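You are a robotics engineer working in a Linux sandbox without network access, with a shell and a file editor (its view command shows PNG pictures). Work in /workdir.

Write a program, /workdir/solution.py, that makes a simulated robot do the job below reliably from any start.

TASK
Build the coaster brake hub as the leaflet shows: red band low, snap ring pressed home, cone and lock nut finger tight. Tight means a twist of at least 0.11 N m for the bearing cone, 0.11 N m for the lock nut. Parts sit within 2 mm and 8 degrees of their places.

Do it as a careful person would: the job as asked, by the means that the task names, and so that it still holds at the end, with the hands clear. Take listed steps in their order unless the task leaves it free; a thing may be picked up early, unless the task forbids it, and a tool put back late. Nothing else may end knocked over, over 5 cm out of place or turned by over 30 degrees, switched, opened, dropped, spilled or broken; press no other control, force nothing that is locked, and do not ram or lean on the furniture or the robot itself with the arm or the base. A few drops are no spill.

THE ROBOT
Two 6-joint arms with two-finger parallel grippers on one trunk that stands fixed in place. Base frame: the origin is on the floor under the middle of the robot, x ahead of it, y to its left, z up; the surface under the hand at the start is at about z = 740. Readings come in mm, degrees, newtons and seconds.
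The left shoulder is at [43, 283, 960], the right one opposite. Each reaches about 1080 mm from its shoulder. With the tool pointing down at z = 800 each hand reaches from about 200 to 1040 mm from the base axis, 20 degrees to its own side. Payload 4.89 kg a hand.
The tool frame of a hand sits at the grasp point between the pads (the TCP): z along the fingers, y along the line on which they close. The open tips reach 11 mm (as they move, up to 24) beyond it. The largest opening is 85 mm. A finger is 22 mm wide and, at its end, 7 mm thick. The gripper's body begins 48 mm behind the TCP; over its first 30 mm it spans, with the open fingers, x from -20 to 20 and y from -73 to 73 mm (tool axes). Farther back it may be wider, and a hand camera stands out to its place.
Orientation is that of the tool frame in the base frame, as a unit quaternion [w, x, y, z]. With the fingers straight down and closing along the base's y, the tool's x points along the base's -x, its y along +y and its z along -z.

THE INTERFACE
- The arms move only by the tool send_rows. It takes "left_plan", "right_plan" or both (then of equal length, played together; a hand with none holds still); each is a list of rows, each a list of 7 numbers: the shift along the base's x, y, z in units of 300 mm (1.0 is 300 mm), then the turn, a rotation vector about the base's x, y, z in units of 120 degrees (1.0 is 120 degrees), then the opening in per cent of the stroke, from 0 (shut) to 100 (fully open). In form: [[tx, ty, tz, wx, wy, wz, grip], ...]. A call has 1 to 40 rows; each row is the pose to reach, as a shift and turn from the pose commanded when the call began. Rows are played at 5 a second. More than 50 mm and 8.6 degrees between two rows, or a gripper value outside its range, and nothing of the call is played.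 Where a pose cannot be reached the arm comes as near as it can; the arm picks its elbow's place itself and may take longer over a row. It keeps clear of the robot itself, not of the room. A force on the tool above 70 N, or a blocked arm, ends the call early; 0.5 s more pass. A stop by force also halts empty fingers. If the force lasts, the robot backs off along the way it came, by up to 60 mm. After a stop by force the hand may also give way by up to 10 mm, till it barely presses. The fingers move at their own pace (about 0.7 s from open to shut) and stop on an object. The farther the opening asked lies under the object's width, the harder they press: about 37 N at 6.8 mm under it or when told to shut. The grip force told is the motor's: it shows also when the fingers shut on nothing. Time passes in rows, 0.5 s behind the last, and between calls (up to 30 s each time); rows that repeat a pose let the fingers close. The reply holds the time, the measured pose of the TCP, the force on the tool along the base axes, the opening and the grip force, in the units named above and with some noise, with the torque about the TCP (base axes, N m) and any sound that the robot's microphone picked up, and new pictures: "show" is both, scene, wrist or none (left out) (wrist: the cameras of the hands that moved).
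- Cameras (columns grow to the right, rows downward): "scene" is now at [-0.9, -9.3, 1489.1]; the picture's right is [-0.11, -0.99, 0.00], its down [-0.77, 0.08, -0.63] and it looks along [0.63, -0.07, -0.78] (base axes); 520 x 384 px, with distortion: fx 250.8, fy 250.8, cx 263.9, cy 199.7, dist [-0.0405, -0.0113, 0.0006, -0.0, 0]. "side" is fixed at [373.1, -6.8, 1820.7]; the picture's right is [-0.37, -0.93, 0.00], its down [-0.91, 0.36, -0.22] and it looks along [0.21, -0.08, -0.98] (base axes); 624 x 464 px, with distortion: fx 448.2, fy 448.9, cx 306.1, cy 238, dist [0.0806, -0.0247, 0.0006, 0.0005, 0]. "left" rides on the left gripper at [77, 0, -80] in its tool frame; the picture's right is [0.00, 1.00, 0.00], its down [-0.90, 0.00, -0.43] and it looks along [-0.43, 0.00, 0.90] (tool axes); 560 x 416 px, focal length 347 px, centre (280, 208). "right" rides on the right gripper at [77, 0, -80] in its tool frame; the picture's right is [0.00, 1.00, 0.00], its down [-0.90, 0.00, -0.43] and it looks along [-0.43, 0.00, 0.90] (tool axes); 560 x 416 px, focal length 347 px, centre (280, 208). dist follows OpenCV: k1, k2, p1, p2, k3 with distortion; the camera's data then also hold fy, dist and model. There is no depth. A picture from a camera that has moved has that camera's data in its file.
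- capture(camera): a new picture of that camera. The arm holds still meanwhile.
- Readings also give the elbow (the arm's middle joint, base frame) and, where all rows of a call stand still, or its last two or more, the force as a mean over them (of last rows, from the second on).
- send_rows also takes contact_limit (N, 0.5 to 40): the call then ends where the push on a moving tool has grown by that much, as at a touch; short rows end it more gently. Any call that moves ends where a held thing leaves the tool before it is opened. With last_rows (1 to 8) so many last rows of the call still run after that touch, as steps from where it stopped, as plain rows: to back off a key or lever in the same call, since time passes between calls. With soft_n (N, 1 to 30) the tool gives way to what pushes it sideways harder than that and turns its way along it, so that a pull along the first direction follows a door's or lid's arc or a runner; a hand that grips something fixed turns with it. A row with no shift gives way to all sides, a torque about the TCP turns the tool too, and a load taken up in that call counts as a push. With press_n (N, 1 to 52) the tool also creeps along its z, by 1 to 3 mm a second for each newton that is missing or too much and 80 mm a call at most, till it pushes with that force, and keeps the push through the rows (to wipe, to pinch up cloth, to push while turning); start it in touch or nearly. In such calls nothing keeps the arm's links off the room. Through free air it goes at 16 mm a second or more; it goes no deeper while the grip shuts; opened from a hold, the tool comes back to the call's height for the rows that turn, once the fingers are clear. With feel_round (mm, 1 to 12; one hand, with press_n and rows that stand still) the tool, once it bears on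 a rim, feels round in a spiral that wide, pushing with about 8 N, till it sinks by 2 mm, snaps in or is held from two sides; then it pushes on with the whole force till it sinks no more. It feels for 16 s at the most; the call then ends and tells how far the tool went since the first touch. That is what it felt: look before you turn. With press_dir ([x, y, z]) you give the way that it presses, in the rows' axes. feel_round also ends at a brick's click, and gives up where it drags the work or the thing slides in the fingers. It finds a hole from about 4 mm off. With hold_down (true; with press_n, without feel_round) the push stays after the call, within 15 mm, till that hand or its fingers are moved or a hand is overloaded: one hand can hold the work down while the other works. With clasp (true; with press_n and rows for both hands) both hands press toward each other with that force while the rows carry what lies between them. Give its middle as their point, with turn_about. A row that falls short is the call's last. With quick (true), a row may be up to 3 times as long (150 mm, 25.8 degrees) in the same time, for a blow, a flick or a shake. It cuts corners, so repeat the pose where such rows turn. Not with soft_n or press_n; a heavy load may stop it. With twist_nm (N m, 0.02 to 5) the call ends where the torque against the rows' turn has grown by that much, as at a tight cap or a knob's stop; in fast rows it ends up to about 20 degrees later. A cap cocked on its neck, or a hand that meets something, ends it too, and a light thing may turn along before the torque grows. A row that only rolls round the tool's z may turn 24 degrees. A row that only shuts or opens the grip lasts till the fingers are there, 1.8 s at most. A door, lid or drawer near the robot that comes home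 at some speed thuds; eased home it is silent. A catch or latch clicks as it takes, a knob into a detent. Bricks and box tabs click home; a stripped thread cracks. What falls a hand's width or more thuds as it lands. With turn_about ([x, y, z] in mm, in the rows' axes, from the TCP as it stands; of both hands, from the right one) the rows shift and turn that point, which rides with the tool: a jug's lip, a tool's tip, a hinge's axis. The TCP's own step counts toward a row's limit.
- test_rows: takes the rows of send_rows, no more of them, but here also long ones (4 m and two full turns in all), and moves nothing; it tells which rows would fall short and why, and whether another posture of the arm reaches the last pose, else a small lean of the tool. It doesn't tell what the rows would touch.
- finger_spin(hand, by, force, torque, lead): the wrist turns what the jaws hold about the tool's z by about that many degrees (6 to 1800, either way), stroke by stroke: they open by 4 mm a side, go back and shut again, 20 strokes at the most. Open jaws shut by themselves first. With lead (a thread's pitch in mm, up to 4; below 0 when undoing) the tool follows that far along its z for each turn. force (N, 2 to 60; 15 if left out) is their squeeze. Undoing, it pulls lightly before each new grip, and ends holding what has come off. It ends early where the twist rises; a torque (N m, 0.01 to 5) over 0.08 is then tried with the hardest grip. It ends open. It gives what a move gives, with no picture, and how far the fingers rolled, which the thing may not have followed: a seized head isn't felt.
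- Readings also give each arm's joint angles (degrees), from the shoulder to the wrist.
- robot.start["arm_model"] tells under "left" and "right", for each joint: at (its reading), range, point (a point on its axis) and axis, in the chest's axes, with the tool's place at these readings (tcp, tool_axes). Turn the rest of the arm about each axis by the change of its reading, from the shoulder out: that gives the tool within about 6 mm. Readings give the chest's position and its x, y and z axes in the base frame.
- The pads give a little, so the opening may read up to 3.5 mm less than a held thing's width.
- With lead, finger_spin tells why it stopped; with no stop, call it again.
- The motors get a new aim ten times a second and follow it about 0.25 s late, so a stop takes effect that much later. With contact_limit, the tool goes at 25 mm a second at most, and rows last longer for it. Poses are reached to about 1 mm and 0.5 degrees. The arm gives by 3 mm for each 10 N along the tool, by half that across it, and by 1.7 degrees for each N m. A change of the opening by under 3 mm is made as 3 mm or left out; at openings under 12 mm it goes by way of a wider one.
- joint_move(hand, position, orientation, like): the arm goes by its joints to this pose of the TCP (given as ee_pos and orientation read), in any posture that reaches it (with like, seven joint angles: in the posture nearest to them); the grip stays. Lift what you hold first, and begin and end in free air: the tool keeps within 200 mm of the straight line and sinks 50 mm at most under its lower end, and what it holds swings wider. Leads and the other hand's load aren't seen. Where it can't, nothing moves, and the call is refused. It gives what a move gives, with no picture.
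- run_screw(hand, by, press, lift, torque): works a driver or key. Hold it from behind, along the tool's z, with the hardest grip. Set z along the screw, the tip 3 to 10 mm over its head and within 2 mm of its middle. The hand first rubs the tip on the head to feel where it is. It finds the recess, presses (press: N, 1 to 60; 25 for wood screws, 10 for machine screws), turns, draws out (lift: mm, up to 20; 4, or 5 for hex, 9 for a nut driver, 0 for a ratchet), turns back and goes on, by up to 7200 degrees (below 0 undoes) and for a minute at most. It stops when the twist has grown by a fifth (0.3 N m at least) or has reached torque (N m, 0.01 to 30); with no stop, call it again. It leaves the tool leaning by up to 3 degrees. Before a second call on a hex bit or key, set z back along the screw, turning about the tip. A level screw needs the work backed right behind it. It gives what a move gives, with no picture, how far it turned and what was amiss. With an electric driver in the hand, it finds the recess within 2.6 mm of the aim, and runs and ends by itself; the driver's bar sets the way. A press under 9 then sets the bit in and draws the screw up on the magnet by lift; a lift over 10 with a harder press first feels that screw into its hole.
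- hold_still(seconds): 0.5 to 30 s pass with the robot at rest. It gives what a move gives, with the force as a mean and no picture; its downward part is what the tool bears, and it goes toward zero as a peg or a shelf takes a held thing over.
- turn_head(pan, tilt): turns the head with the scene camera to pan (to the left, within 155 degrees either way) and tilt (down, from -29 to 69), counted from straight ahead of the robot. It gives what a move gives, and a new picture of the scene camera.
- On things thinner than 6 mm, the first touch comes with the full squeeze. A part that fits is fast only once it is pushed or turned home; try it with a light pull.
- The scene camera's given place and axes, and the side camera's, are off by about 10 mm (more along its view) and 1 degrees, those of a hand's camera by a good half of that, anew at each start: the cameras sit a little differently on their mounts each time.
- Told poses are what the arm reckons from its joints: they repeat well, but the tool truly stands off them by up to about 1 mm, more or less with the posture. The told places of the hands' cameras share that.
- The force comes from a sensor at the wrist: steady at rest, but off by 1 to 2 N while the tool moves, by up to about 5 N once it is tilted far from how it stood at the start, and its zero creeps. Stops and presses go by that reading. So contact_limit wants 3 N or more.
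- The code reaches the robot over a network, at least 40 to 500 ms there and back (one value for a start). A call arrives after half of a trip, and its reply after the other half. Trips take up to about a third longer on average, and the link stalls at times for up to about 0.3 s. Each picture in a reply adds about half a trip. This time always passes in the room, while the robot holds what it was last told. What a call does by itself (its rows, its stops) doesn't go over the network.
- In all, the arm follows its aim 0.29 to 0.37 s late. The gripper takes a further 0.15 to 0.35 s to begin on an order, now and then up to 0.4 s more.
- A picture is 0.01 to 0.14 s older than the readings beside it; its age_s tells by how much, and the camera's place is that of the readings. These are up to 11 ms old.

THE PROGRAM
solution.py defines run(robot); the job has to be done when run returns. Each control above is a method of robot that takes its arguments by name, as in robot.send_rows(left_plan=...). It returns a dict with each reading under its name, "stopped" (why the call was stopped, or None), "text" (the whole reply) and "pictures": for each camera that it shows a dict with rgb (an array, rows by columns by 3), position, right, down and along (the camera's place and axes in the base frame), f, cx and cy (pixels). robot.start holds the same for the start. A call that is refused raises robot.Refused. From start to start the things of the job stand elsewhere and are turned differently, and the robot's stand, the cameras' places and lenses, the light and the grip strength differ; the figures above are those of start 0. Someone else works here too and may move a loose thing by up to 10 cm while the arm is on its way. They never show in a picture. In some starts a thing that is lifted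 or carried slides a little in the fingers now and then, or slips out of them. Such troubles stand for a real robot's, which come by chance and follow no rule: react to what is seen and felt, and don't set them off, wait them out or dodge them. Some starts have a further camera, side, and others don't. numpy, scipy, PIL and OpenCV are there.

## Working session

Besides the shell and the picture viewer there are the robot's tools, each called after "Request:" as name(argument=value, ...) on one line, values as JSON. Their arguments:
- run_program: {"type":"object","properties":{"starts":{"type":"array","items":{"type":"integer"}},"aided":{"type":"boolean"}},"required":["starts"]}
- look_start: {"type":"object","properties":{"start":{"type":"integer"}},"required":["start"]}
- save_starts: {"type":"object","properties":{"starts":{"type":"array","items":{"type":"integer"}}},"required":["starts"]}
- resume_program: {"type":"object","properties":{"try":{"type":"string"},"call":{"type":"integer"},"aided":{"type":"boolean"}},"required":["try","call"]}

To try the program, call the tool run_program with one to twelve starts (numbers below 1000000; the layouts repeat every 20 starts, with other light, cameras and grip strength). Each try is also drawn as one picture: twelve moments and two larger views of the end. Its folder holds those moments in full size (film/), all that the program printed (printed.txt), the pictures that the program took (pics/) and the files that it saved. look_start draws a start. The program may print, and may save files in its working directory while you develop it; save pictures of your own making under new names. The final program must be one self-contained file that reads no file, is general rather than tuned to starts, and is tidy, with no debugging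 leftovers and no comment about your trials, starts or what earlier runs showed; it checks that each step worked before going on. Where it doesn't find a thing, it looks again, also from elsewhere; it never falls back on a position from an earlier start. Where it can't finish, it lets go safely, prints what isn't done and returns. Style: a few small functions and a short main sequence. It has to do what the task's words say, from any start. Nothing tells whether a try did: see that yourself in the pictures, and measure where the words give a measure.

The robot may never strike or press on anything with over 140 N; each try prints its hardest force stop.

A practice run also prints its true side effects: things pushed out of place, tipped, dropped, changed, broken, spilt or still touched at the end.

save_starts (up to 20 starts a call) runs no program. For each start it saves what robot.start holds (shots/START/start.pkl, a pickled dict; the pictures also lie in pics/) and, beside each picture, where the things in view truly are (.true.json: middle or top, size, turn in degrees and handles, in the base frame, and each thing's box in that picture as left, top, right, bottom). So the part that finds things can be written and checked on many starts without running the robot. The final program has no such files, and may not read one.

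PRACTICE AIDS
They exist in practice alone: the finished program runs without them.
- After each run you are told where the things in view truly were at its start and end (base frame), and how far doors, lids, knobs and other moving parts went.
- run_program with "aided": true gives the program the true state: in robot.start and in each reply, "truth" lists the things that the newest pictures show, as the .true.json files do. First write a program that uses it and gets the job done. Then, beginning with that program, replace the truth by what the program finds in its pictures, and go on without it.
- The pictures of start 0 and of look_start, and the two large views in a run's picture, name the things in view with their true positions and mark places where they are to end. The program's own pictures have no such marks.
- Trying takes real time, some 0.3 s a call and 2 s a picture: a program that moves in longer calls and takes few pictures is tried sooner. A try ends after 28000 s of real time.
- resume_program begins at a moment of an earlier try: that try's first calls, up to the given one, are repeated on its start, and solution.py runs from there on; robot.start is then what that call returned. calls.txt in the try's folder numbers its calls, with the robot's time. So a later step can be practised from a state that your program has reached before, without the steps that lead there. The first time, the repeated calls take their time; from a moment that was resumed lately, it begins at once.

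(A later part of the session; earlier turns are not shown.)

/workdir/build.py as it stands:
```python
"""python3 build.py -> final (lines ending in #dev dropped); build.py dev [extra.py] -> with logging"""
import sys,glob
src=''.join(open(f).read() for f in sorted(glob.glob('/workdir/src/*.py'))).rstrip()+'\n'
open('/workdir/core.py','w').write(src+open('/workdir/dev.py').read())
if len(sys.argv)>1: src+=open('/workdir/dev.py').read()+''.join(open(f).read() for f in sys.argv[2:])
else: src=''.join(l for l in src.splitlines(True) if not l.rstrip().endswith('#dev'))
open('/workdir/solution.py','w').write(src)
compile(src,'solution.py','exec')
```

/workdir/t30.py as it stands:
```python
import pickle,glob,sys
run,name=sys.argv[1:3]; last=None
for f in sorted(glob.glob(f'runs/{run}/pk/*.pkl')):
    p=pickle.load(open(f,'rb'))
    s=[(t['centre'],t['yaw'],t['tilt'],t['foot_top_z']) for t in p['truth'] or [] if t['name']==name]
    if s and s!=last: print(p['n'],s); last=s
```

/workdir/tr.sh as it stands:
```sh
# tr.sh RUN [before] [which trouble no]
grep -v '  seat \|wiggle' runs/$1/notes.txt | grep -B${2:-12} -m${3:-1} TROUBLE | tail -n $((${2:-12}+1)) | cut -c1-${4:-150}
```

```bash
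cd /workdir && cat src/g_bench.py src/f_plan.py
```

```text
# ---------------------------------------------------------------- looking and fetching

# Hand poses from which an arm sees its side of the table: x, y, yaw (both mirrored for the right arm) and pitch.
OVERVIEW = [(440, 430, 0, -10), (420, 120, 0, -12), (590, 50, 20, -12), (600, 230, 85, -5), (560, 300, -30, 20),
            (600, 330, -90, 0), (640, 490, -15, -15), (800, 420, 10, -15), (790, 230, -50, -5), (740, 80, 15, -8)]
AXLE_TOP = TABLE + SHAPES["fixture"].high[2]


def view_pose(target, distance, yaw, pitch):
    """The hand pose that has the target a little above the middle of its picture."""
    T = hand_pose((0, 0, 0), yaw, pitch)
    camera = T @ CAMERA @ turn(4 * X)
    return shifted(T, target - distance * camera[:3, 2] - camera[:3, 3])


def at_rest(kind, T):
    """How a part ends up that is let go in a pose: one that leans stands up, and a shoe on its side rolls onto its back."""
    if abs(T[2, 2]) > 0.9:
        return turn(rotvec(swing(T[:3, 2], T[2, 2] * Z)), T[:3, 3]) @ T
    roll = rotvec(swing(T[:3, 0], -Z)) * (kind == "brake shoe")
    return shifted(turn(roll, T[:3, 3]) @ T, np.cross(np.radians(roll), SHAPES[kind].high[0] * Z))


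class Bench:
    """The two arms, and what is known about the things in front of them."""

    def __init__(self, robot):
        self.arms = [Arm(robot, side) for side in ("left", "right")]
        self.furniture, self.loose, self.built = [], [], []
        self.fixture = self.table = None

    def bodies(self, but=None):
        return [body for body in self.furniture + self.loose + self.built if body is not but]

    def park(self, but=None):
        for arm in self.arms:
            home = hand_pose((380, 560 * arm.sign, 1100), 0)
            if arm is not but and np.linalg.norm(arm.aim - home) > 5:
                arm.travel(home, self.bodies())

    def overview(self, arm):
        """Pictures of the arm's side of the table, from another height than the last time."""
        self.park(but=arm)
        views, height = [], next(arm.heights)
        for x, y, yaw, pitch in OVERVIEW:
            goal = hand_pose((x, y * arm.sign, height), yaw * arm.sign, pitch)
            if arm.room([goal], self.bodies())[0] > 10:
                arm.travel(goal, self.bodies())
                if arm.opening < 85:
                    arm.grip(85)
                views.append(arm.photo())
        return views

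    def look(self, arm, target, count=2, distance=190, pitches=(-25, -10, 5, 20), yaws=range(-120, 121, 30)):
        """Pictures of a place from directions that differ, with nothing in between."""
        self.park(but=arm)
        bodies, views = self.bodies(), []
        poses = [view_pose(target, distance + back, yaw, pitch) for back in (0, 35, 80) for pitch in pitches for yaw in yaws]
        gaps = np.minimum(arm.room(poses, bodies), arm.room(poses, bodies, 70))
        poses = [T for T, gap in zip(poses, gaps) if gap > 10 and T[2, 3] > 850]
        eyes = np.array([(T @ CAMERA)[:3, 3] for T in poses]).reshape(-1, 3)
        around = target + np.c_[polar(12, np.arange(0, 360, 60)), np.zeros(6)]
        others = [body for body in bodies if body.distance(target[None])[0] > 12]
        hidden = np.array([sum(body.hides(around, eye).mean() for body in others) for eye in eyes])
        for _ in range(count):
            spread = np.min([angle(eyes - target, view.eye - target) for view in views], 0) if views else -angle(eyes - target, Z) / 2
            effort = np.array([np.linalg.norm(rotvec(T @ inv(arm.aim))) for T in poses])
            merit = 1.5 * np.minimum(spread, 30) - effort / 6 - np.linalg.norm(eyes - target, axis=1) / 4 - 60 * hidden
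            merit -= 50 * (bool(views) & (spread < 10))
            goal = next((poses[k] for k in np.argsort(-merit)[:8] if arm.route(poses[k], bodies)), None)
            if goal is None:
                raise Failed("the %s arm finds no place to look from" % arm.side)
            arm.travel(goal, bodies)
            views.append(arm.photo())
        return views

    def survey(self):
        """Calibrates the cameras, finds everything, and brings both arms to agree on where the axle is."""
        views = []
        for arm in self.arms:
            views.append(self.overview(arm))
            calibrate(arm, views[-1])
        self.table = find_table(views[0] + views[1])
        self.furniture, self.loose = find_furniture(views[0] + views[1], self.table), []
        self.fixture = self.furniture[2]
        self.take_stock(views[0] + views[1])
        for arm, far in zip(self.arms[::-1], views[::-1]):
            near = self.look(arm, self.fixture.T[:3, 3] + 80 * Z, 5, 170, (-20, 0, 20))
            calibrate(arm, far + near)
            seen = Body("fixture", self.fixture.T)
            if fit(seen, near, freedom([3, 3, 3], [0, 0, 1]), self.loose) < 0.25:
                raise Failed("the axle is not to be seen clearly")
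            off = (self.fixture.T - seen.T)[:3, 3] * [1, 1, 0]
            arm.bias, arm.aim, arm.T = arm.bias + off, shifted(arm.aim, off), shifted(arm.T, off)
            note(arm.side, 0, arm.mount); note('  fixture', seen.T[:3, 3], 'bias', arm.bias)  #dev

    def lacking(self):
        """The kinds of the parts that are neither built in nor known to lie somewhere, the largest first."""
        kinds = [step.kind for step in STEPS[len(self.built):]]
        for part in self.loose:
            kinds.remove(part.kind)
        return sorted(kinds, key=lambda kind: -SHAPES[kind].radius)

    def take_stock(self, views):
        """Finds the parts that are not built in yet: where they were last seen, on their seats, or anywhere."""
        self.loose = [part for part in self.loose if not missing(part, views, self.bodies(but=part))]
        for board in self.furniture[:2]:
            for kind, seat, _ in SEATS[board.kind]:
                part = Body(kind, board.T @ pose(seat))
                if kind in self.lacking() and evidence(part, views, self.bodies())[1] > 0.25:
                    self.loose.append(part)
                note('  seat', kind, np.array(evidence(part, views, self.bodies(but=part))))  #dev
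        for kind in self.lacking():
            part, merit = search(kind, views, self.bodies(), self.table)[0]
            if merit > 0.9:
                self.loose.append(part)
            note('  found', kind, '%.2f' % merit, *((part.middle, 'tilt %.0f' % angle(part.T[:3, 2], Z)) if part else ()))  #dev

    def look_closer(self, kind, views):
        """Goes to see the places where the views may show a part that has not been found."""
        for part, merit in search(kind, views, self.bodies(), self.table)[:3]:
            if merit > 0.3 and kind in self.lacking():
                seen, merit = recognise(kind, self.look(self.nearer_arm(part.middle), part.middle, 3), part.middle, self.bodies(), 14)
                note('  closer %.2f' % merit, part.middle, seen and seen.middle)  #dev
                if merit > 0.85:
                    self.loose.append(seen)

    def on_axle(self, part):
        return np.linalg.norm((part.middle - self.fixture.T[:3, 3])[:2]) < 18

    def lose(self, part):
        self.loose.remove(part)
        raise Failed("the %s is no longer where it was" % part.kind)

    def nearer_arm(self, point):
        return self.arms[0] if point[1] > 30 else self.arms[1]

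    def inspect(self, part):
        """Takes a close look at a part and its neighbours."""
        views = self.look(self.nearer_arm(part.middle), part.middle)
        found, merit = recognise(part.kind, views, part.middle, self.bodies(but=part), guess=part.T)
        if 0.4 < merit < 1.1:
            views += self.look(self.nearer_arm(found.middle), found.middle, 3, 220)
            found, merit = recognise(part.kind, views, found.middle, self.bodies(but=part), 24, part.T)
        found and note('  inspect %.2f' % merit, found.middle, found.middle - part.middle, 'tilt %.1f' % angle(found.T[:3, 2], Z), 'yaw %.0f' % heading(found.T[:3, 0]), ['%.2f/%d' % (m, angle(b.T[:3, 2], Z)) for b, m in found.alts[1:5]])  #dev
        if merit < 0.85:
            self.lose(part)
        part.T = found.T
        if part.kind == "hub sprocket":
            fit_spin(part, views, self.bodies(but=part), SPINS[part.kind])
        for other in self.loose:
            if other is not part and np.linalg.norm(other.middle - part.middle) < 130 and missing(other, views, self.bodies(but=other)):
                self.lose(other)

    def free_spots(self, kind, near, least_x=370):
        """Places to put a part down: its free pedestals, or else places on the table or a board with much room around them."""
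        spots = [apply(self.furniture[0].T, seat) for name, seat, _ in SEATS["ring board"] if name == kind]
        spots = [spot for spot in spots if all(part.distance(spot[None])[0] > 40 for part in self.loose)]
        if spots:
            return spots
        spots = ground(GRID[::13, ::13][(self.table[::13, ::13] > 70)], self.furniture)
        spots = spots[(spots[:, 0] > least_x) & (spots[:, 0] < 780) & (abs(spots[:, 1]) < 480)]
        rims = spots[:, None] + np.c_[polar(40, np.arange(0, 360, 30)), np.zeros(12)]
        spots = spots[(ground(rims, self.furniture)[..., 2] == spots[:, 2:]).all(1)]
        board = self.furniture[1]
        room = np.min([body.distance(spots) for body in self.bodies(but=board)]
                      + [peg.distance(apply(inv(board.T), spots)) for peg in board.shape.layers[1:]], 0)
        merit, chosen = np.where(room > 35, np.minimum(room, 110) - np.linalg.norm(spots - near, axis=1) / 10, -999), []
        while len(chosen) < 4 and merit.max() > -999:
            chosen.append(spots[merit.argmax()])
            merit[np.linalg.norm(spots - chosen[-1], axis=1) < 90] = -999
        return chosen

    def placings(self, part, turns, least_x=370):
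        """The poses in which a part, turned in one of the given ways, bears on a free spot."""
        return [shifted(T, spot - apply(T, part.shape.middle) * [1, 1, 0] - apply(T, part.shape.points)[:, 2].min() * Z)
                for spot in self.free_spots(part.kind, part.middle, least_x) for T in turns]

    def way_to_stand(self, part):
        """A way to stand a part up on a free spot or, failing that, to lay it down there so that this can be done next; or None."""
        spins = [turn(a * Z) for a in ((0, 180) if part.kind == "brake shoe" else range(0, 360, 15))]
        yaws = [turn(a * Z) for a in range(0, 360, 30)]
        if part.kind == "brake shoe" and part.T[2, 0] > 0.5:
            lying = [yaw @ turn(90 * Y) @ turn(roll * Z) for yaw in yaws for roll in (-76, 76, -52, 52)]
        elif part.T[2, 2] < -0.5:
            lying = [yaw @ turn(90 * Y) @ spin for yaw in yaws[3:10] for spin in spins]
        else:
            lying = [yaw @ turn(-heading(part.T[:3, 2]) * Z) @ pose(axes=unspun(part)[:3, :3]) for yaw in yaws[5:8] if part.T[2, 2] < 0.7]
        leaning, lying = [yaw @ turn(13 * Y) @ spin for yaw in yaws for spin in spins], self.placings(part, lying, 520)
        for goals in (self.placings(part, yaws), self.placings(part, leaning), lying, [shifted(T, 4 * Z) for T in lying]):
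            way = goals and plan(self.arms, part, goals, self.bodies(but=part))
            if way:
                return way
        return None

    def drag(self, part):
        """Draws a part into the open with the shut finger tips, pressing lightly on its top."""
        found = plan_drag(self.arms, part, self.bodies(but=part))
        if not found:
            raise Failed("the %s can be neither gripped nor moved" % part.kind)
        arm, tool, shift = found
        note('  drag', arm.side, tool[:3, 3], 'tilt %.0f yaw %.0f' % (angle(tool[:3, 2], -Z), heading(-tool[:3, 0])), shift)  #dev
        self.park(but=arm)
        arm.grip(0)
        arm.tried.append(tool)
        arm.travel(shifted(tool, 30 * Z), self.bodies())
        if arm.sink(tool[2, 3] + 5) > 2:
            raise Failed("the fingers meet something above the %s" % part.kind)
        arm.sink(max(tool[2, 3] - 5, tool[2, 3] - 2 * (part.middle[2] - part.lowest) + 0.5), 0.7, 4)
        start = arm.T
        arm.line(shifted(arm.aim, shift), 3, press_n=4, press_dir=[0, 0, -1])
        note('  dragged', (arm.T - start)[:3, 3], arm.reply['stopped'])  #dev
        part.T = shifted(part.T, (arm.T - start)[:3, 3] * [1, 1, 0])
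        arm.rise(40)

    def pick(self, part, way):
        arm, grasp, others = way.arm, way.grasp, self.bodies(but=part)
        note('  plan', arm.side, 'pitch', grasp.pitch, 'width', grasp.width, 'held', way.held[:3, 3], 'yaws %.0f %.0f' % (heading(-(way.start @ inv(way.held))[:3, 0]), heading(-(way.goal @ inv(way.held))[:3, 0])), 'tilts %.0f %.0f' % tuple(angle((T @ inv(way.held))[:3, 2], -Z) for T in (way.start, way.goal)), way.goal[:3, 3])  #dev
        self.park(but=arm)
        arm.grip(grasp.span + 9)
        arm.overhang, part.T = grasp.span - grasp.width, way.start
        arm.tried += [way.start @ inv(way.held), way.goal @ inv(way.held)]
        arm.travel(shifted(part.T @ inv(way.held), 40 * Z), self.bodies())
        view = arm.photo()
        if missing(part, [view], others):
            del arm.tried[-2:]
            self.lose(part)
        fit(part, [view], freedom([0.7, 0.7, 0], [0, 0, 1]), others, (5, 3, 2, 1.5))
        note('  hover', np.array(part.last), (part.T - way.start)[:3, 3])  #dev
        goal = part.T @ inv(way.held)
        arm.go(shifted(goal, 25 * Z))
        if arm.sink(goal[2, 3] + 3) > 1.5 or arm.sink(goal[2, 3] - 0.2, 0.8, 5) > 1.7:
            raise Failed("the fingers meet something beside the %s" % part.kind)
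        at = arm.T
        arm.grip(grasp.width - 8)
        note('  grip', arm.width, (at - goal)[:3, 3], arm.force)  #dev
        if abs(arm.width - grasp.width) > 3.5:
            raise Failed("the %s is not between the fingers" % part.kind)
        arm.held = Body(part.kind, inv(at) @ part.T)
        arm.held.T = shifted(arm.held.T, (way.held - arm.held.T)[1, 3] * Y)
        self.loose.remove(part)
        self.lift(arm, 40)

    def lift(self, arm, least):
        """Raises the held part: right off the axle if it is on that, else clear of what stands beside it."""
        part = Body(arm.held.kind, arm.aim @ arm.held.T)
        if self.on_axle(part):
            least = max(AXLE_TOP + 12 - part.lowest, least)
        else:
            shift = way_out(arm, self.bodies())
            if shift.any():
                note('  way out', shift)  #dev
                arm.check(arm.play([shifted(arm.aim, s * shift + 2.5 * Z) for s in (0, 0, 0.3, 0.6, 1, 1)], contact_limit=25))
        arm.check(arm.line(shifted(arm.aim, least * Z), 5, contact_limit=25))

    def see_held(self, arm):
        """Measures how the part sits between the fingers now: as it was taken, unless it has clearly slid."""
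        view = arm.photo()
        axes, start = view.tool[:3, :3], view.tool @ arm.held.T
        pivot, best = apply(view.tool, (tip_reach(arm.width) - 4) * Z), Body(arm.held.kind, start)
        top = fit(best, [view], freedom([1, 1, 0.15], [0.5, 0.5, 0.5]), (), (5, 3, 2, 1.5)) + 0.17
        first = top - 0.17; alt = 0  #dev
        toothed = arm.held.kind == "hub sprocket"
        for x, z, lean, spin in itertools.product((0, -3, 3), (0, 3, 6), (0, -9, 9), (0, -4, 4) if toothed else (0,)):
            part = Body(arm.held.kind, pose(axes @ [x, 0, z]) @ turn(lean * axes[:, 1], pivot) @ start @ turn(spin * Z))
            share = fit(part, [view], freedom([1, 0.5, 1], [2, 2, 2] if toothed else [0.3, 2, 0.3], axes))
            alt = max(alt, share)  #dev
            if share > top:
                top, best = share, part
        note('  in hand %.2f (slid %.2f)' % (first, alt), (best.T - start)[:3, 3] @ axes, rotvec(best.T @ inv(start)) @ axes, 'width', arm.width, 'SLID' * int(alt > first + 0.17), true_held(arm, view, best))  #dev
        arm.held.T = inv(view.tool) @ best.T

    def let_go(self, arm):
        """Opens the fingers and draws them up."""
        arm.held = None
        arm.grip(arm.width + arm.overhang + 8)
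        arm.rise(15, 4)
        arm.rise(25)

    def set_down(self, arm, goal):
        arm.travel(shifted(goal @ inv(arm.held.T), 25 * Z), self.bodies())
        self.see_held(arm)
        tool = goal @ inv(arm.held.T)
        arm.go(shifted(tool, 6 * Z), 10)
        arm.sink(tool[2, 3] - 2, 1, 4)
        self.loose.append(Body(arm.held.kind, at_rest(arm.held.kind, goal)))
        self.let_go(arm)

    def put_aside(self, arm):
        """Lifts the held part clear and puts it on a free spot, the way up that it is held."""
        self.lift(arm, 5)
        part = Body(arm.held.kind, arm.aim @ arm.held.T)
        goals = np.array(self.placings(part, [turn(a * Z) @ pose(axes=part.T[:3, :3]) for a in range(0, 360, 30)]))
        if not len(goals):
            raise Failed("there is no room to put the %s down" % part.kind)
        tools = pose(2 * Z) @ goals @ inv(arm.held.T)
        merits = rate(arm, tools, self.bodies(), arm.width, arm.width + arm.overhang, 2)
        self.set_down(arm, goals[next((k for k in np.argsort(-merits)[:8] if arm.route(shifted(tools[k], 23 * Z), self.bodies())), 0)])

    def rearrange(self, part):
        """One move toward having the part stand upright in the open."""
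        way = self.way_to_stand(part)
        if way:
            self.pick(part, way)
            self.set_down(way.arm, way.goal)
            del way.arm.tried[-2:]
        elif self.on_axle(part):
            raise Failed("the %s cannot be taken off the axle" % part.kind)
        else:
            self.drag(part)

    def fetch(self, kind, goals):
        """Takes up a part of that kind so that it can go to one of the goals, freeing it or standing it up first if need be."""
        for _ in range(7):
            parts = [part for part in self.loose if part.kind == kind]
            if not parts:
                raise Failed("no %s is to be seen" % kind)
            part = max(parts, key=lambda part: part.T[2, 2] + 3 * self.on_axle(part))
            if not self.on_axle(part):
                self.inspect(part)
            way = plan(self.arms, part, goals, self.bodies(but=part), 45) if part.T[2, 2] > 0.9 else None
            if way:
                self.pick(part, way)
                return way
            self.rearrange(part)
        raise Failed("the %s does not stay upright" % kind)


# ---------------------------------------------------------------- grasps

PITCHES = np.array([14, 28, 42, 52, 64, 77, 90, 135])

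# A tool pose in a part's frame; the width between the pads, and the widest that the part is above them.
Grasp = collections.namedtuple("Grasp", "T width span pitch merit")
# How an arm is to carry a part: the grasp, the part's pose in the tool frame, and its poses at the start and the goal.
Way = collections.namedtuple("Way", "arm grasp held start goal")


@functools.lru_cache(None)
def grasps(kind):
    """The grasps in which only the pads meet the part, the firmest first."""
    found, shape, sides = [], SHAPES[kind], (0,) if kind == "hub sprocket" else (0, 4, -4, 7.5, -7.5)
    for (rank, grip), pitch, side in itertools.product(enumerate(GRIPS[kind]), np.r_[0, PITCHES, -PITCHES], sides):
        width, low, high, x, frame = grip
        tip, hand, points = tip_reach(width), hand_balls(width + 3), apply(inv(frame), shape.points)
        span = 2 * points[points[:, 2] > high + 0.1, 1].max(initial=width / 2)
        for z, yaw in itertools.product({high - 1.5, (low + high) / 2 if high - low > 7 else high - 1.5}, (0, 180) if kind == "brake shoe" else (0,)):
            firmest = 0
            for depth in (1.5, 2.5, 3.5, 5, 7, 10, 14):
                T = hand_pose((x, 0, z), yaw, pitch) @ pose((side, 0, depth - tip))
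                line = apply(inv(T), np.linspace((x, 0, low), (x, 0, high), 40))
                margin = np.minimum(11 - abs(line[:, 0]), tip - line[:, 2])
                covered = np.mean(margin > 0.8) * (high - low)
                firm = min(covered / min(high - low, 12), 1) + min(margin.max(), 4.5) / 4.5
                enough = covered > 1.9 and margin.max() > min(high - low, 3.4) - 0.9 and firm > firmest + 0.03
                if enough and (shape.distance(apply(frame @ T, hand[:, :3])) - hand[:, 3]).min() > 0.7:
                    merit = firm - abs(pitch) / 45 - 0.3 * (pitch > 0) - 0.005 * depth - 0.01 * abs(side) - 0.4 * rank
                    found.append(Grasp(frame @ T, width, span, pitch, merit))
                    firmest = firm
    return sorted(found, key=lambda grasp: -grasp.merit)


def rate(arm, poses, bodies, width, span, enough):
    """Up to 2 for tool poses with enough room, for the fingers to open and on the way up, and with an easy posture.
    Less for those that have not worked, and far below zero for impossible ones."""
    skew = abs(poses[:, 2, 1])
    room = np.where((skew < min(skew.min() + 0.03, 0.45)) & (poses[:, 2, 2] < -0.15), float(enough), 0)
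    for height, opening in ((0, span + 2 * enough), (0.6, width), (15, span + 2 * enough), (45, span + 2 * enough)):
        fine = room > 0.3
        if not fine.any():
            return np.full(len(poses), -99.0)
        room[fine] = np.minimum(room[fine], arm.room(pose(height * Z) @ poses[fine], bodies, opening, limit=enough))
    leeway, roll, _ = arm.posture(poses)
    leeway = np.minimum(leeway, arm.posture(pose(70 * Z) @ poses)[0])
    ease = np.interp(leeway, (-10, 10, 30), (-1.5, 0.67, 1)) - abs(roll) / 500 - np.maximum(-arm.sign * poses[:, 1, 3], 0) / 800
    for T in arm.tried:
        ease -= 1.2 * ((np.linalg.norm((poses - T)[:, :3, 3], axis=1) < 30) & (np.linalg.norm(rotvec(poses @ inv(T)), axis=1) < 18))
    level = np.maximum(angle(poses[:, :3, 2], -Z) - 48, 0) / 15
    return np.where(room > 0.3, room / enough + ease - level - 8 * skew, -99)


def unspun(part):
    """The part's pose; a round part that is tilted is turned about its axis so that its y axis lies level."""
    return part.T @ turn(heading(part.T[2, :2]) * Z) if part.kind not in SPINS and abs(part.T[2, 2]) < 0.999 else part.T


def plan(arms, part, goals, bodies, steepest=180):
    """The best way to carry the part to one of the goals, or None."""
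    spins = np.array([turn(a * Z) for a in SPINS.get(part.kind, np.arange(0, 360, 15))])
    start, best, top = unspun(part), None, -50
    for grasp in [grasp for grasp in grasps(part.kind) if abs(grasp.pitch) < steepest]:
        if grasp.merit + 4 < top + 0.15:
            break
        for arm in arms:
            at_start = grasp.merit + rate(arm, start @ spins @ grasp.T, bodies, grasp.width, grasp.span, 4.5)
            for k in np.argsort(-at_start)[:2]:
                if at_start[k] + 2 > top:
                    merit = at_start[k] + rate(arm, np.array(goals) @ spins[k] @ grasp.T, bodies, grasp.width, grasp.span, 1.5)
                    if merit.max() > top:
                        top, best = merit.max(), Way(arm, grasp, inv(spins[k] @ grasp.T), start, goals[merit.argmax()])
    return best


def way_out(arm, bodies):
    """The level shift after which the held part rises without brushing anything."""
    points, best, top = apply(arm.aim @ arm.held.T, arm.held.shape.points), 0 * X, -9
    for length, way in [(0, 0), *itertools.product((4, 8, 14, 22), range(0, 360, 30))]:
        shift = np.r_[polar(length, way), 0]
        path = np.array([s * shift + 2.5 * Z for s in (0, 0.3, 0.6, 1)] + [shift + height * Z for height in range(6, 43, 4)])
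        gaps = clearance(points + path[:, None], np.zeros(len(points)), bodies, 4)
        merit = gaps[4:].min() - length / 15
        if merit > top and gaps[:4].min() > min(gaps[0], 1) - 0.3 and (
                not length or arm.room([shifted(arm.aim, by) for by in path], bodies, arm.width).min() > 0.5):
            best, top = shift, merit
    return best


def shifts_into_open(part, bodies):
    """The level shifts of a part that nothing is in the way of, those first that leave it with the most even ground around it."""
    points, found = apply(part.T, part.shape.points[::2]) + 2 * Z, []
    around = part.middle + np.array([(*polar(part.shape.radius + more, a), 0) for more in (0, 10, 20, 35) for a in range(0, 360, 20)])
    for length, way in itertools.product((25, 45, 65), range(0, 360, 20)):
        shift = np.r_[polar(length, way), 0]
        gaps = clearance(points + np.linspace(0, 1, 12)[:, None, None] * shift, np.zeros(len(points)), bodies, 1)
        if gaps.min() > gaps[0] - 0.6:
            probes = ground(around + shift, bodies)
            even = probes[:, 2] == ground(part.middle + shift, bodies)[2]
            free = [clearance(probes[:, None] + height * Z, np.zeros(1), bodies, 3) > 2 for height in (4, 15, 32)]
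            found.append((np.mean(even & np.all(free, 0)) - length / 600, shift))
    return [shift for _, shift in sorted(found, key=lambda item: -item[0])]


def plan_drag(arms, part, bodies):
    """An arm, a tool pose with the shut finger tips on top of the part, and a shift that draws it into the open; or None."""
    points = apply(part.T, part.shape.points)
    tops = points[points[:, 2] > points[:, 2].max() - 0.8]
    tops = [top for top in (tops.mean(0), *tops[::len(tops) // 8 + 1]) if part.distance(top[None])[0] < 3]
    tools = np.array([hand_pose(top, yaw, pitch) @ pose((-9 * np.sign(pitch), 0, -tip_reach(0)))
                      for top in tops for yaw in range(0, 360, 30) for pitch in (0, -28, 28)])
    off = (tools[:, :3, 3] + tip_reach(0) * tools[:, :3, 2] - part.middle) * [1, 1, 0]
    for shift in shifts_into_open(part, bodies):
        aside = np.linalg.norm(np.cross(off, unit(shift)), axis=1) / 15 + angle(tools[:, :3, 2], -Z) / 40
        merits = np.array([np.min([rate(arm, pose(s * shift) @ tools, bodies, 0, 0, 3) for s in np.linspace(0, 1, 5)], 0) - aside for arm in arms])
        if merits.max() > -50:
            return arms[merits.max(1).argmax()], tools[merits.max(0).argmax()], shift
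    return None
```

```bash
cd /workdir && python3 build.py dev && cp -r src src_047 && echo ok; nproc
```

```text
ok
2
```

Request:
run_program(starts=[17,18,21,22,24,26], aided=true)

```text
start 17: the program ran to its end; ended at 1811 s after 719 calls; force stops 0; side effects: none; picture: runs/047_start17/film.png
truly, at the start (base frame, mm): large dust cover middle [625.0, 125.0, 764.0], turned -103.0 degrees; large ball ring middle [645.0, 213.0, 765.0], turned -103.0 degrees; clutch spring middle [722.0, -192.0, 747.0], turned 102.0 degrees; brake shoe middle [683.0, -8.0, 753.0], turned -93.0 degrees; brake shoe middle [641.0, -465.0, 753.0], turned 95.0 degrees; clutch cone middle [638.0, -99.0, 752.0], turned -86.0 degrees; hub shell middle [911.0, -264.0, 776.0], turned -8.0 degrees; large ball ring middle [810.0, 171.0, 765.0], turned -103.0 degrees; driver middle [737.0, -459.0, 760.0], turned 56.0 degrees; small dust cover middle [751.0, 276.0, 763.0], turned -103.0 degrees; hub sprocket middle [718.0, 104.0, 765.0], turned -103.0 degrees; small ball ring middle [733.0, 193.0, 764.0], turned -103.0 degrees; snap ring middle [664.0, 296.0, 764.0], turned -103.0 degrees; bearing cone middle [556.0, -191.0, 745.0], turned 166.0 degrees; lock nut middle [675.0, -390.0, 762.0], turned -90.0 degrees; ring board middle [725.0, 192.0, 753.0], turned -103.0 degrees
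truly, at the end (base frame, mm): large dust cover middle [700.0, -110.0, 776.0], turned -15.0 degrees; large ball ring middle [700.0, -111.0, 781.0], turned -54.0 degrees; clutch spring middle [700.0, -110.0, 803.0], turned 178.0 degrees; brake shoe middle [709.0, -110.0, 798.0], turned -89.0 degrees; brake shoe middle [691.0, -110.0, 798.0], turned 89.0 degrees; clutch cone middle [700.0, -110.0, 819.0], turned -41.0 degrees; hub shell middle [700.0, -110.0, 813.0], turned 8.0 degrees; large ball ring middle [699.0, -111.0, 847.0], turned -120.0 degrees; driver middle [700.0, -111.0, 844.0], turned 82.0 degrees; small dust cover middle [700.0, -110.0, 855.0], turned -118.0 degrees; hub sprocket middle [700.0, -111.0, 858.0], turned -158.0 degrees; small ball ring middle [700.0, -111.0, 863.0], turned -121.0 degrees; snap ring middle [700.0, -111.0, 861.0], turned -112.0 degrees; bearing cone middle [700.0, -110.0, 872.0], turned 167.0 degrees; lock nut middle [700.0, -110.0, 882.0], turned -75.0 degrees
Trouble: the right arm was stopped: stopped in row 7 (right hand): the held thing left the tool; the commanded pose is now the measured one.
Trouble: the clutch cone is not between the fingers.
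The hub is built.

start 18: the program ran to its end; ended at 1547 s after 616 calls; force stops 0; side effects: none; picture: runs/047_start18/film.png
truly, at the start (base frame, mm): large dust cover middle [498.0, 109.0, 764.0], turned -106.0 degrees; large ball ring middle [523.0, 195.0, 765.0], turned -106.0 degrees; clutch spring middle [840.0, -262.0, 759.0], turned -131.0 degrees; brake shoe middle [809.0, -365.0, 765.0], turned 56.0 degrees; brake shoe middle [668.0, -221.0, 765.0], turned 133.0 degrees; clutch cone middle [774.0, -22.0, 752.0], turned 57.0 degrees; hub shell middle [539.0, -187.0, 775.0], turned -8.0 degrees; large ball ring middle [685.0, 145.0, 765.0], turned -106.0 degrees; driver middle [824.0, -95.0, 760.0], turned 156.0 degrees; small dust cover middle [632.0, 253.0, 763.0], turned -106.0 degrees; hub sprocket middle [590.0, 83.0, 765.0], turned -106.0 degrees; small ball ring middle [609.0, 171.0, 764.0], turned -106.0 degrees; snap ring middle [545.0, 277.0, 764.0], turned -106.0 degrees; bearing cone middle [676.0, -27.0, 751.0], turned 2.0 degrees; lock nut middle [662.0, -316.0, 762.0], turned -95.0 degrees; ring board middle [601.0, 171.0, 753.0], turned -106.0 degrees
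truly, at the end (base frame, mm): large dust cover middle [650.0, -60.0, 776.0], turned -16.0 degrees; large ball ring middle [650.0, -61.0, 781.0], turned -117.0 degrees; clutch spring middle [650.0, -61.0, 803.0], turned -55.0 degrees; brake shoe middle [641.0, -61.0, 798.0], turned 91.0 degrees; brake shoe middle [660.0, -60.0, 798.0], turned -90.0 degrees; clutch cone middle [650.0, -61.0, 819.0], turned 56.0 degrees; hub shell middle [650.0, -61.0, 813.0], turned -4.0 degrees; large ball ring middle [650.0, -61.0, 847.0], turned -115.0 degrees; driver middle [649.0, -61.0, 844.0], turned 161.0 degrees; small dust cover middle [650.0, -61.0, 855.0], turned -116.0 degrees; hub sprocket middle [650.0, -61.0, 858.0], turned -79.0 degrees; small ball ring middle [649.0, -60.0, 863.0], turned -119.0 degrees; snap ring middle [649.0, -61.0, 861.0], turned -116.0 degrees; bearing cone middle [650.0, -60.0, 872.0], turned 3.0 degrees; lock nut middle [650.0, -60.0, 882.0], turned -75.0 degrees
The hub is built.

start 21: the program ran to its end; ended at 1478 s after 606 calls; force stops 0; side effects: none; picture: runs/047_start21/film.png
truly, at the start (base frame, mm): large dust cover middle [546.0, 148.0, 764.0], turned -74.0 degrees; large ball ring middle [522.0, 234.0, 765.0], turned -74.0 degrees; clutch spring middle [744.0, -403.0, 747.0], turned -145.0 degrees; brake shoe middle [713.0, -446.0, 753.0], turned 63.0 degrees; brake shoe middle [876.0, -127.0, 753.0], turned 98.0 degrees; clutch cone middle [619.0, -103.0, 758.0], turned 143.0 degrees; hub shell middle [608.0, -404.0, 775.0], turned -106.0 degrees; large ball ring middle [686.0, 276.0, 765.0], turned -74.0 degrees; driver middle [684.0, 33.0, 756.0], turned 95.0 degrees; small dust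 cover middle [585.0, 341.0, 763.0], turned -74.0 degrees; hub sprocket middle [638.0, 174.0, 765.0], turned -74.0 degrees; small ball ring middle [608.0, 259.0, 764.0], turned -74.0 degrees; snap ring middle [498.0, 316.0, 764.0], turned -74.0 degrees; bearing cone middle [772.0, -58.0, 745.0], turned -69.0 degrees; lock nut middle [664.0, -328.0, 762.0], turned -88.0 degrees; ring board middle [602.0, 255.0, 753.0], turned -74.0 degrees
truly, at the end (base frame, mm): large dust cover middle [650.0, -60.0, 776.0], turned 13.0 degrees; large ball ring middle [651.0, -60.0, 781.0], turned -31.0 degrees; clutch spring middle [650.0, -59.0, 803.0], turned -114.0 degrees; brake shoe middle [659.0, -60.0, 798.0], turned -90.0 degrees; brake shoe middle [641.0, -60.0, 798.0], turned 91.0 degrees; clutch cone middle [650.0, -60.0, 819.0], turned -112.0 degrees; hub shell middle [651.0, -60.0, 813.0], turned -71.0 degrees; large ball ring middle [651.0, -60.0, 847.0], turned -108.0 degrees; driver middle [651.0, -60.0, 844.0], turned 36.0 degrees; small dust cover middle [651.0, -60.0, 855.0], turned -116.0 degrees; hub sprocket middle [651.0, -60.0, 858.0], turned -84.0 degrees; small ball ring middle [650.0, -59.0, 863.0], turned -90.0 degrees; snap ring middle [651.0, -60.0, 861.0], turned -30.0 degrees; bearing cone middle [650.0, -60.0, 872.0], turned -82.0 degrees; lock nut middle [650.0, -60.0, 882.0], turned -75.0 degrees
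The hub is built.

start 22: the program ran to its end; ended at 2053 s after 905 calls; force stops 0; side effects: none; picture: runs/047_start22/film.png
truly, at the start (base frame, mm): large dust cover middle [641.0, 157.0, 764.0], turned -74.0 degrees; large ball ring middle [617.0, 244.0, 765.0], turned -74.0 degrees; clutch spring middle [853.0, -370.0, 748.0], turned 177.0 degrees; brake shoe middle [631.0, -355.0, 753.0], turned 34.0 degrees; brake shoe middle [665.0, -238.0, 753.0], turned -39.0 degrees; clutch cone middle [610.0, -12.0, 752.0], turned -93.0 degrees; hub shell middle [756.0, 21.0, 778.0], turned -125.0 degrees; large ball ring middle [782.0, 285.0, 765.0], turned -74.0 degrees; driver middle [847.0, 61.0, 760.0], turned -126.0 degrees; small dust cover middle [681.0, 350.0, 763.0], turned -74.0 degrees; hub sprocket middle [733.0, 183.0, 765.0], turned -74.0 degrees; small ball ring middle [704.0, 268.0, 764.0], turned -74.0 degrees; snap ring middle [594.0, 326.0, 764.0], turned -74.0 degrees; bearing cone middle [851.0, -239.0, 757.0], turned -146.0 degrees; lock nut middle [717.0, -314.0, 762.0], turned -91.0 degrees; ring board middle [697.0, 264.0, 753.0], turned -74.0 degrees
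truly, at the end (base frame, mm): large dust cover middle [700.0, -11.0, 776.0], turned 163.0 degrees; large ball ring middle [701.0, -10.0, 781.0], turned -107.0 degrees; clutch spring middle [699.0, -11.0, 803.0], turned 138.0 degrees; brake shoe middle [710.0, -10.0, 798.0], turned -91.0 degrees; brake shoe middle [690.0, -11.0, 798.0], turned 91.0 degrees; clutch cone middle [700.0, -10.0, 819.0], turned -93.0 degrees; hub shell middle [701.0, -10.0, 813.0], turned -156.0 degrees; large ball ring middle [701.0, -11.0, 847.0], turned -119.0 degrees; driver middle [701.0, -10.0, 844.0], turned -136.0 degrees; small dust cover middle [701.0, -10.0, 855.0], turned -86.0 degrees; hub sprocket middle [701.0, -10.0, 858.0], turned -136.0 degrees; small ball ring middle [700.0, -10.0, 863.0], turned -75.0 degrees; snap ring middle [701.0, -10.0, 861.0], turned -117.0 degrees; bearing cone middle [700.0, -10.0, 872.0], turned -114.0 degrees; lock nut middle [700.0, -10.0, 882.0], turned -60.0 degrees
Trouble: the brake shoe is not between the fingers.
Trouble: the small dust cover does not go down.
The hub is built.

start 24: the program ran to its end; ended at 1840 s after 783 calls; force stops 1, the hardest at 70 N; side effects: none; picture: runs/047_start24/film.png
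truly, at the start (base frame, mm): large dust cover middle [601.0, 174.0, 764.0], turned -64.0 degrees; large ball ring middle [562.0, 255.0, 765.0], turned -64.0 degrees; clutch spring middle [611.0, -343.0, 748.0], turned 0.0 degrees; brake shoe middle [441.0, -204.0, 753.0], turned -85.0 degrees; brake shoe middle [650.0, -166.0, 765.0], turned 69.0 degrees; clutch cone middle [610.0, -46.0, 755.0], turned -95.0 degrees; hub shell middle [738.0, -188.0, 776.0], turned -35.0 degrees; large ball ring middle [717.0, 325.0, 765.0], turned -64.0 degrees; driver middle [451.0, -85.0, 760.0], turned 74.0 degrees; small dust cover middle [605.0, 371.0, 763.0], turned -64.0 degrees; hub sprocket middle [687.0, 216.0, 765.0], turned -64.0 degrees; small ball ring middle [643.0, 294.0, 764.0], turned -64.0 degrees; snap ring middle [524.0, 331.0, 764.0], turned -64.0 degrees; bearing cone middle [580.0, -437.0, 745.0], turned 93.0 degrees; lock nut middle [504.0, -278.0, 762.0], turned -89.0 degrees; hub parts board middle [590.0, -212.0, 754.0], turned -89.0 degrees
truly, at the end (base frame, mm): large dust cover middle [550.0, -10.0, 776.0], turned -91.0 degrees; large ball ring middle [551.0, -10.0, 781.0], turned -74.0 degrees; brake shoe middle [560.0, -9.0, 798.0], turned -89.0 degrees; brake shoe middle [541.0, -10.0, 798.0], turned 89.0 degrees; clutch cone middle [551.0, -10.0, 819.0], turned -34.0 degrees; hub shell middle [551.0, -10.0, 813.0], turned -10.0 degrees; large ball ring middle [551.0, -10.0, 847.0], turned -66.0 degrees; driver middle [551.0, -11.0, 844.0], turned 25.0 degrees; small dust cover middle [550.0, -11.0, 855.0], turned -120.0 degrees; hub sprocket middle [551.0, -11.0, 858.0], turned -95.0 degrees; small ball ring middle [551.0, -11.0,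 863.0], turned -90.0 degrees; snap ring middle [551.0, -11.0, 861.0], turned -118.0 degrees; bearing cone middle [550.0, -10.0, 872.0], turned 141.0 degrees; lock nut middle [550.0, -10.0, 882.0], turned -59.0 degrees
Trouble: the left arm was stopped: stopped in row 3 (left hand): the force on the tool passed its limit at 70 N (the readings are from after the stop); the commanded pose is now the measured one.
Trouble: the right arm was stopped: stopped in row 7 (right hand): the held thing left the tool; the commanded pose is now the measured one.
The hub is built.

start 26: the program ran to its end; ended at 2307 s after 962 calls; force stops 0; side effects: none; picture: runs/047_start26/film.png
truly, at the start (base frame, mm): large dust cover middle [506.0, 296.0, 764.0], turned -119.0 degrees; large ball ring middle [550.0, 374.0, 765.0], turned -119.0 degrees; clutch spring middle [852.0, -305.0, 747.0], turned -75.0 degrees; brake shoe middle [699.0, 52.0, 747.0], turned -95.0 degrees; brake shoe middle [727.0, -343.0, 747.0], turned -6.0 degrees; clutch cone middle [809.0, -91.0, 755.0], turned -147.0 degrees; hub shell middle [830.0, -239.0, 780.0], turned 33.0 degrees; large ball ring middle [696.0, 287.0, 765.0], turned -119.0 degrees; driver middle [780.0, 78.0, 760.0], turned -176.0 degrees; small dust cover middle [670.0, 405.0, 763.0], turned -119.0 degrees; hub sprocket middle [589.0, 250.0, 765.0], turned -119.0 degrees; small ball ring middle [629.0, 331.0, 764.0], turned -119.0 degrees; snap ring middle [592.0, 449.0, 764.0], turned -119.0 degrees; bearing cone middle [818.0, 24.0, 745.0], turned 7.0 degrees; lock nut middle [591.0, -278.0, 762.0], turned -90.0 degrees; ring board middle [621.0, 332.0, 753.0], turned -119.0 degrees
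truly, at the end (base frame, mm): large dust cover middle [650.0, 40.0, 776.0], turned -164.0 degrees; large ball ring middle [650.0, 40.0, 781.0], turned -150.0 degrees; clutch spring middle [649.0, 40.0, 803.0], turned -29.0 degrees; brake shoe middle [659.0, 40.0, 798.0], turned -93.0 degrees; brake shoe middle [640.0, 41.0, 798.0], turned 87.0 degrees; clutch cone middle [650.0, 40.0, 819.0], turned -40.0 degrees; hub shell middle [649.0, 40.0, 813.0], turned 65.0 degrees; large ball ring middle [650.0, 40.0, 847.0], turned -134.0 degrees; driver middle [651.0, 40.0, 844.0], turned 180.0 degrees; small dust cover middle [651.0, 40.0, 855.0], turned 168.0 degrees; hub sprocket middle [650.0, 40.0, 858.0], turned -180.0 degrees; small ball ring middle [651.0, 40.0, 863.0], turned -131.0 degrees; snap ring middle [651.0, 40.0, 861.0], turned 121.0 degrees; bearing cone middle [650.0, 40.0, 872.0], turned 14.0 degrees
Trouble: the brake shoe is no longer where it was.
Trouble: the large ball ring does not lie on its seat.
Trouble: the left arm was stopped: stopped in row 4 (left hand): the held thing left the tool; the commanded pose is now the measured one.
The hub is built.
```

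```bash
cd /workdir && ls runs/047_start26 && python3 t30.py 047_start26 'lock nut' | tail -15; tail -30 runs/047_start26/notes.txt | cut -c1-220
```

```text
calls.txt
film
film.png
log.txt
notes.txt
pics
pk
printed.txt
solution.py
st
3 [([591.0, -278.0, 762.0], -90.0, 0, [758.0, 766.0])]
896 [([651.0, 40.0, 909.0], -60.0, 1, [905.0, 913.0])]
[911]      wiggle 1.8 180.0 [-1.38  0.64] -0.2 [0.11 1.74 3.29]
[912]      wiggle 1.8 216.0 [-1.68 -0.06] -0.2 [0.01 1.89 3.33]
[913]      wiggle 1.8 252.0 [-0.98 -0.86] -0.6 [-2.03  1.16  3.02]
[914]      wiggle 1.8 288.0 [-0.88 -1.06] -0.6 [-4.84  1.23  1.9 ]
[915]      wiggle 1.8 324.0 [-0.48 -0.76] -0.4 [-8.6  -1.47  4.58]
[916]      wiggle 2.7 0.0 [3.22 0.44] -0.1 [-2.26  0.06  4.06]
[917]      wiggle 2.7 30.0 [3.32 1.04] -0.3 [-1.32 -0.82  4.22]
[918]      wiggle 2.7 60.0 [2.92 1.94] 0.0 [-0.02 -0.36  3.94]
[919]      wiggle 2.7 90.0 [1.42 2.74] -0.2 [0.66 0.15 3.46]
[920]      wiggle 2.7 120.0 [-0.18  2.54] -0.2 [0.55 0.88 3.32]
[921]      wiggle 2.7 150.0 [-1.98  1.74] -0.1 [0.02 1.54 3.13]
[922]      wiggle 2.7 180.0 [-2.68  0.64] 0.0 [-0.88  1.89  3.03]
[923]      wiggle 2.7 210.0 [-2.38 -1.26] -2.4 [-0.89  1.06 -0.37]
[924]    sink  2.6 [-1.6 -1.3  3.6]
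[931]    sink  0.1 [-0.6  0.2 -0.6]
[931]    settle 0.35 [ 0.18 -0.23  0.13]
[932]    spin [-0.82 -0.53 -2.67] 28.9 None ['fingers rolled: 900.0']
[935]    sink  0.0 [-1.2  0.6 -0.5]
[938]    settle 0.55 [-0.22  0.37  0.23]
[939]    spin [-0.32 -0.53 -1.17] 28.9 None ['fingers rolled: 900.0']
[942]    sink  0.5 [-1.1 -0.3 -1.2]
[943]    settle 0.45 [-0.02  0.37  0.53]
[944]    spin [-0.82 -1.03 -0.37] 29.2 the twist at the wrist rose to the torque asked for ['fingers rolled: 350.0']
[946]    sink  0.4 [-0.7 -0.6 -1.4]
[946]    settle 0.35 [0.08 0.07 0.43]
[947]    spin [ 0.38 -0.23  0.53] 29.2 the twist at the wrist rose to the torque asked for ['fingers rolled: 0.0']
[950]    sink  0.2 [-0.8  0.2 -1.6]
[952]    settle 0.45 [ 0.28 -0.23 10.19]
[953]    sink : the force on the tool change 2.9 [-0.4 -0.1 -0.1]
[953]    top 0.4
```

View /workdir/runs/047_start26/film.png

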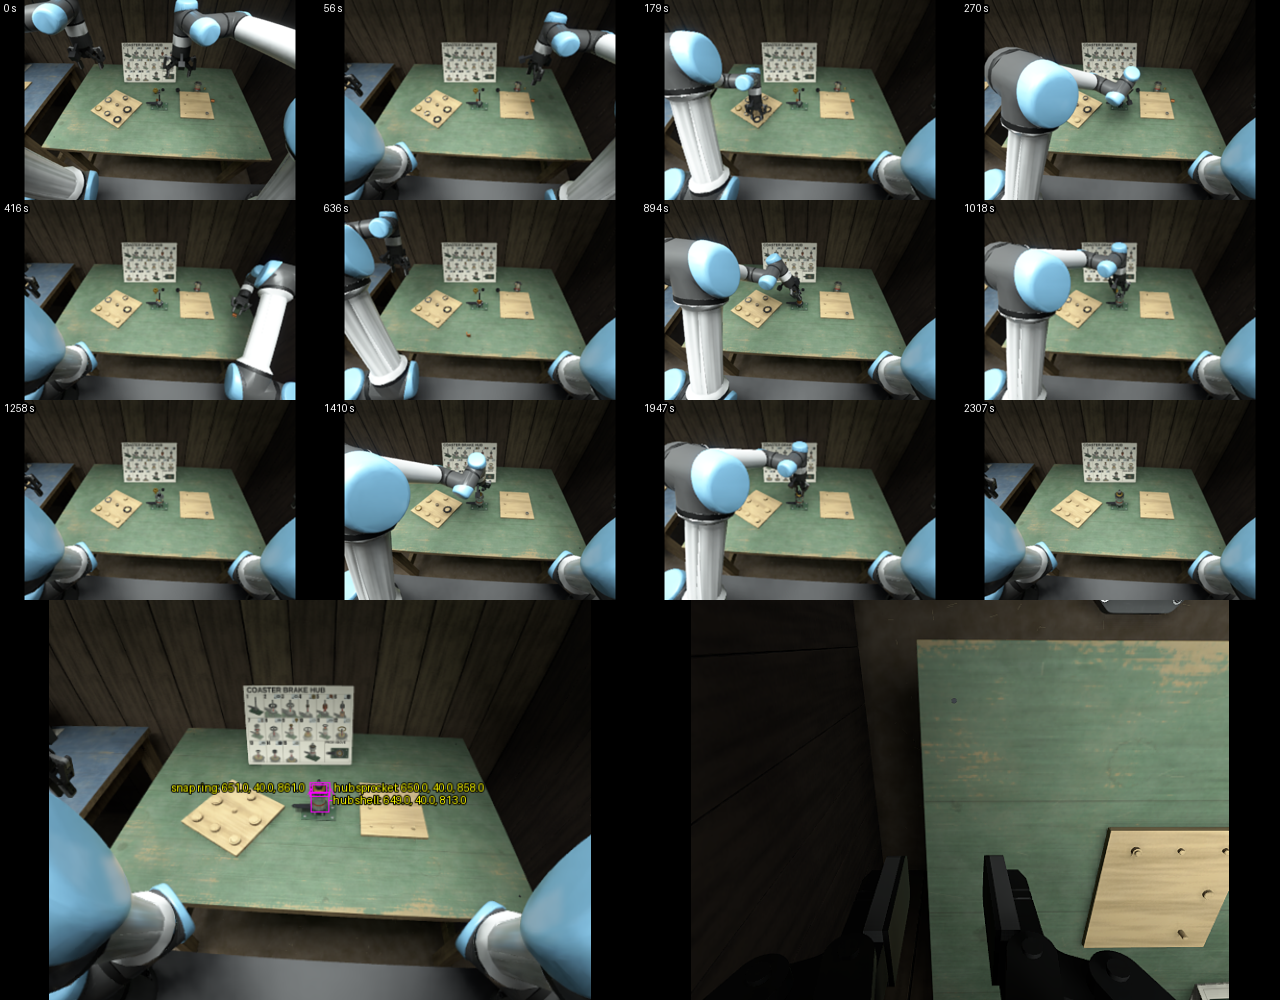

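```bash
cd /workdir && echo "--- 17 a"; bash tr.sh 047_start17 8 1 200; echo "--- 17 b"; bash tr.sh 047_start17 12 2 200; echo "--- 22 a"; bash tr.sh 047_start22 10 1 200; echo "--- 22 b"; bash tr.sh 047_start22 18 2 200
```

```text
--- 17 a
[210] STEP 5 clutch cone t=474
[214]   shoes [0.99 0.96]
[218]   inspect 1.54 [637.5  -99.08 752.  ] [ 0.13 -0.02  0.  ] tilt 0.0 yaw -1 ['1.50/0', '1.26/3', '1.24/3', '1.10/0']
[218]   plan right pitch 0 width 31 held [-4.    0.   42.58] yaws 14 15 tilts 0 0 [ 699.56 -109.98  807.  ]
[221]   hover [1.   0.72] [-0.19  0.05  0.  ]
[223]    sink  0.3 [ 0.8 -0.3  0.5]
[224]    sink  0.1 [ 0.5 -0.3  0.3]
[225]   grip 30.4 [ 0.08 -0.3  -0.08] [ 0.58 -0.01  0.45]
[226] TROUBLE the right arm was stopped: stopped in row 7 (right hand): the held thing left the tool; the commanded pose is now the measured one
--- 17 b
[224]    sink  0.1 [ 0.5 -0.3  0.3]
[225]   grip 30.4 [ 0.08 -0.3  -0.08] [ 0.58 -0.01  0.45]
[226] TROUBLE the right arm was stopped: stopped in row 7 (right hand): the held thing left the tool; the commanded pose is now the measured one
[276]   found clutch cone 1.53 [ 640.37 -102.39  752.  ] tilt 0
[276] STEP 5 clutch cone t=604
[280]   shoes [0.98 0.97]
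[284]   inspect 1.60 [ 640.45 -102.24  752.  ] [0.07 0.15 0.  ] tilt 0.0 yaw 0 ['1.56/0', '1.25/5', '1.17/0', '1.12/0']
[284]   plan right pitch 0 width 31 held [-4.   -0.   42.58] yaws -15 -15 tilts 0 0 [ 699.56 -109.98  807.  ]
[287]   hover [1.   0.72] [-0.01 -0.03  0.  ]
[289]    sink  0.2 [0.7 0.  0.4]
[290]    sink  -0.1 [0.7 0.  0.5]
[291]   grip 23.2 [ 0.04  0.37 -0.28] [0.87 0.05 0.47]
[291] TROUBLE the clutch cone is not between the fingers
--- 22 a
[196]    sink  1.4 [2.5 1.  1. ]
[204]   seated 0.43 [0.43 0.39 0.17 0.16 0.14] [-0.47 -0.21 -0.29] [-0.19 -0.5  -0.33] [([709.0, -10.0, 798.0], -92.0, 0, [785.0, 811.0])]
[204]     through 0.13 [2.   0.39]
[204] STEP 4 brake shoe t=454
[208]   inspect 1.43 [ 664.29 -238.87  753.  ] [-0.43  0.06  0.  ] tilt 0.0 yaw 51 ['1.39/0', '1.39/0', '1.16/4', '1.13/3']
[208]   plan right pitch 14 width 32 held [-2.25  0.   44.79] yaws -129 -0 tilts 14 14 [699.78 -10.87 785.  ]
[211]   hover [1.  0.8] [0.57 0.38 0.  ]
[213]    sink  0.6 [0.6 0.5 0.9]
[214]    sink  -0.1 [ 0.8 -0.3 -0.6]
[215]   grip 24.0 [ 0.25 -0.07 -0.32] [ 0.7  -0.01 -0.44]
[215] TROUBLE the brake shoe is not between the fingers
--- 22 b
[437]   seated 0.64 [0.64 0.56 0.34] [-1.02 -0.42 -0.56] [-0.07 -0.63  0.69] [([700.0, -11.0, 844.0], -135.0, 0, [823.0, 864.0])]
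[437]     through 0.23 [1.87 0.69]
[437] STEP 9 small dust cover t=930
[441]   inspect 1.50 [679.5  349.45 763.5 ] [-1.41  0.2   0.  ] tilt 0.0 yaw -75 ['1.30/0', '1.27/3', '1.26/3', '1.25/4']
[441]   plan left pitch 0 width 48 held [ 0.   0.  19.3] yaws 15 -30 tilts 0 0 [699.78 -10.87 853.  ]
[444]   hover [1.   0.79] [-0.59 -0.39  0.  ]
[446]    sink  0.9 [-0.1  0.1  0.5]
[447]    sink  -0.2 [-0.1  0.   0.7]
[448]   grip 48.8 [-0.43  0.29 -0.4 ] [-0.1   0.19  0.99]
[451]   in hand 0.42 (slid 0.56) [-0.6  -0.34 -0.01] [-0.01 -0.08  0.  ] width 48.8  [(array([ 3.12, -0.13,  0.47]), 0)]
[453]    settle 0.45 [-0.38 -0.08 46.31]
[454]    sink  -0.3 [-0.2  0.9  0.5]
[455]    settle 0.45 [ 0.22 -0.28 12.91]
[456]    sink the force on the tool changed  6.4 [0.5 0.1 1.5]
[485]    sink the force on the tool changed  6.6 [-1.1  1.1  0.2]
[514]    sink the force on the tool changed  6.5 [-0.5  0.9  0.8]
[543]    sink the force on the tool changed  6.3 [-0.7  1.6  1.2]
[572]    sink the force on the tool changed  6.5 [-4.1  1.7  1. ]
[572] TROUBLE the small dust cover does not go down
```

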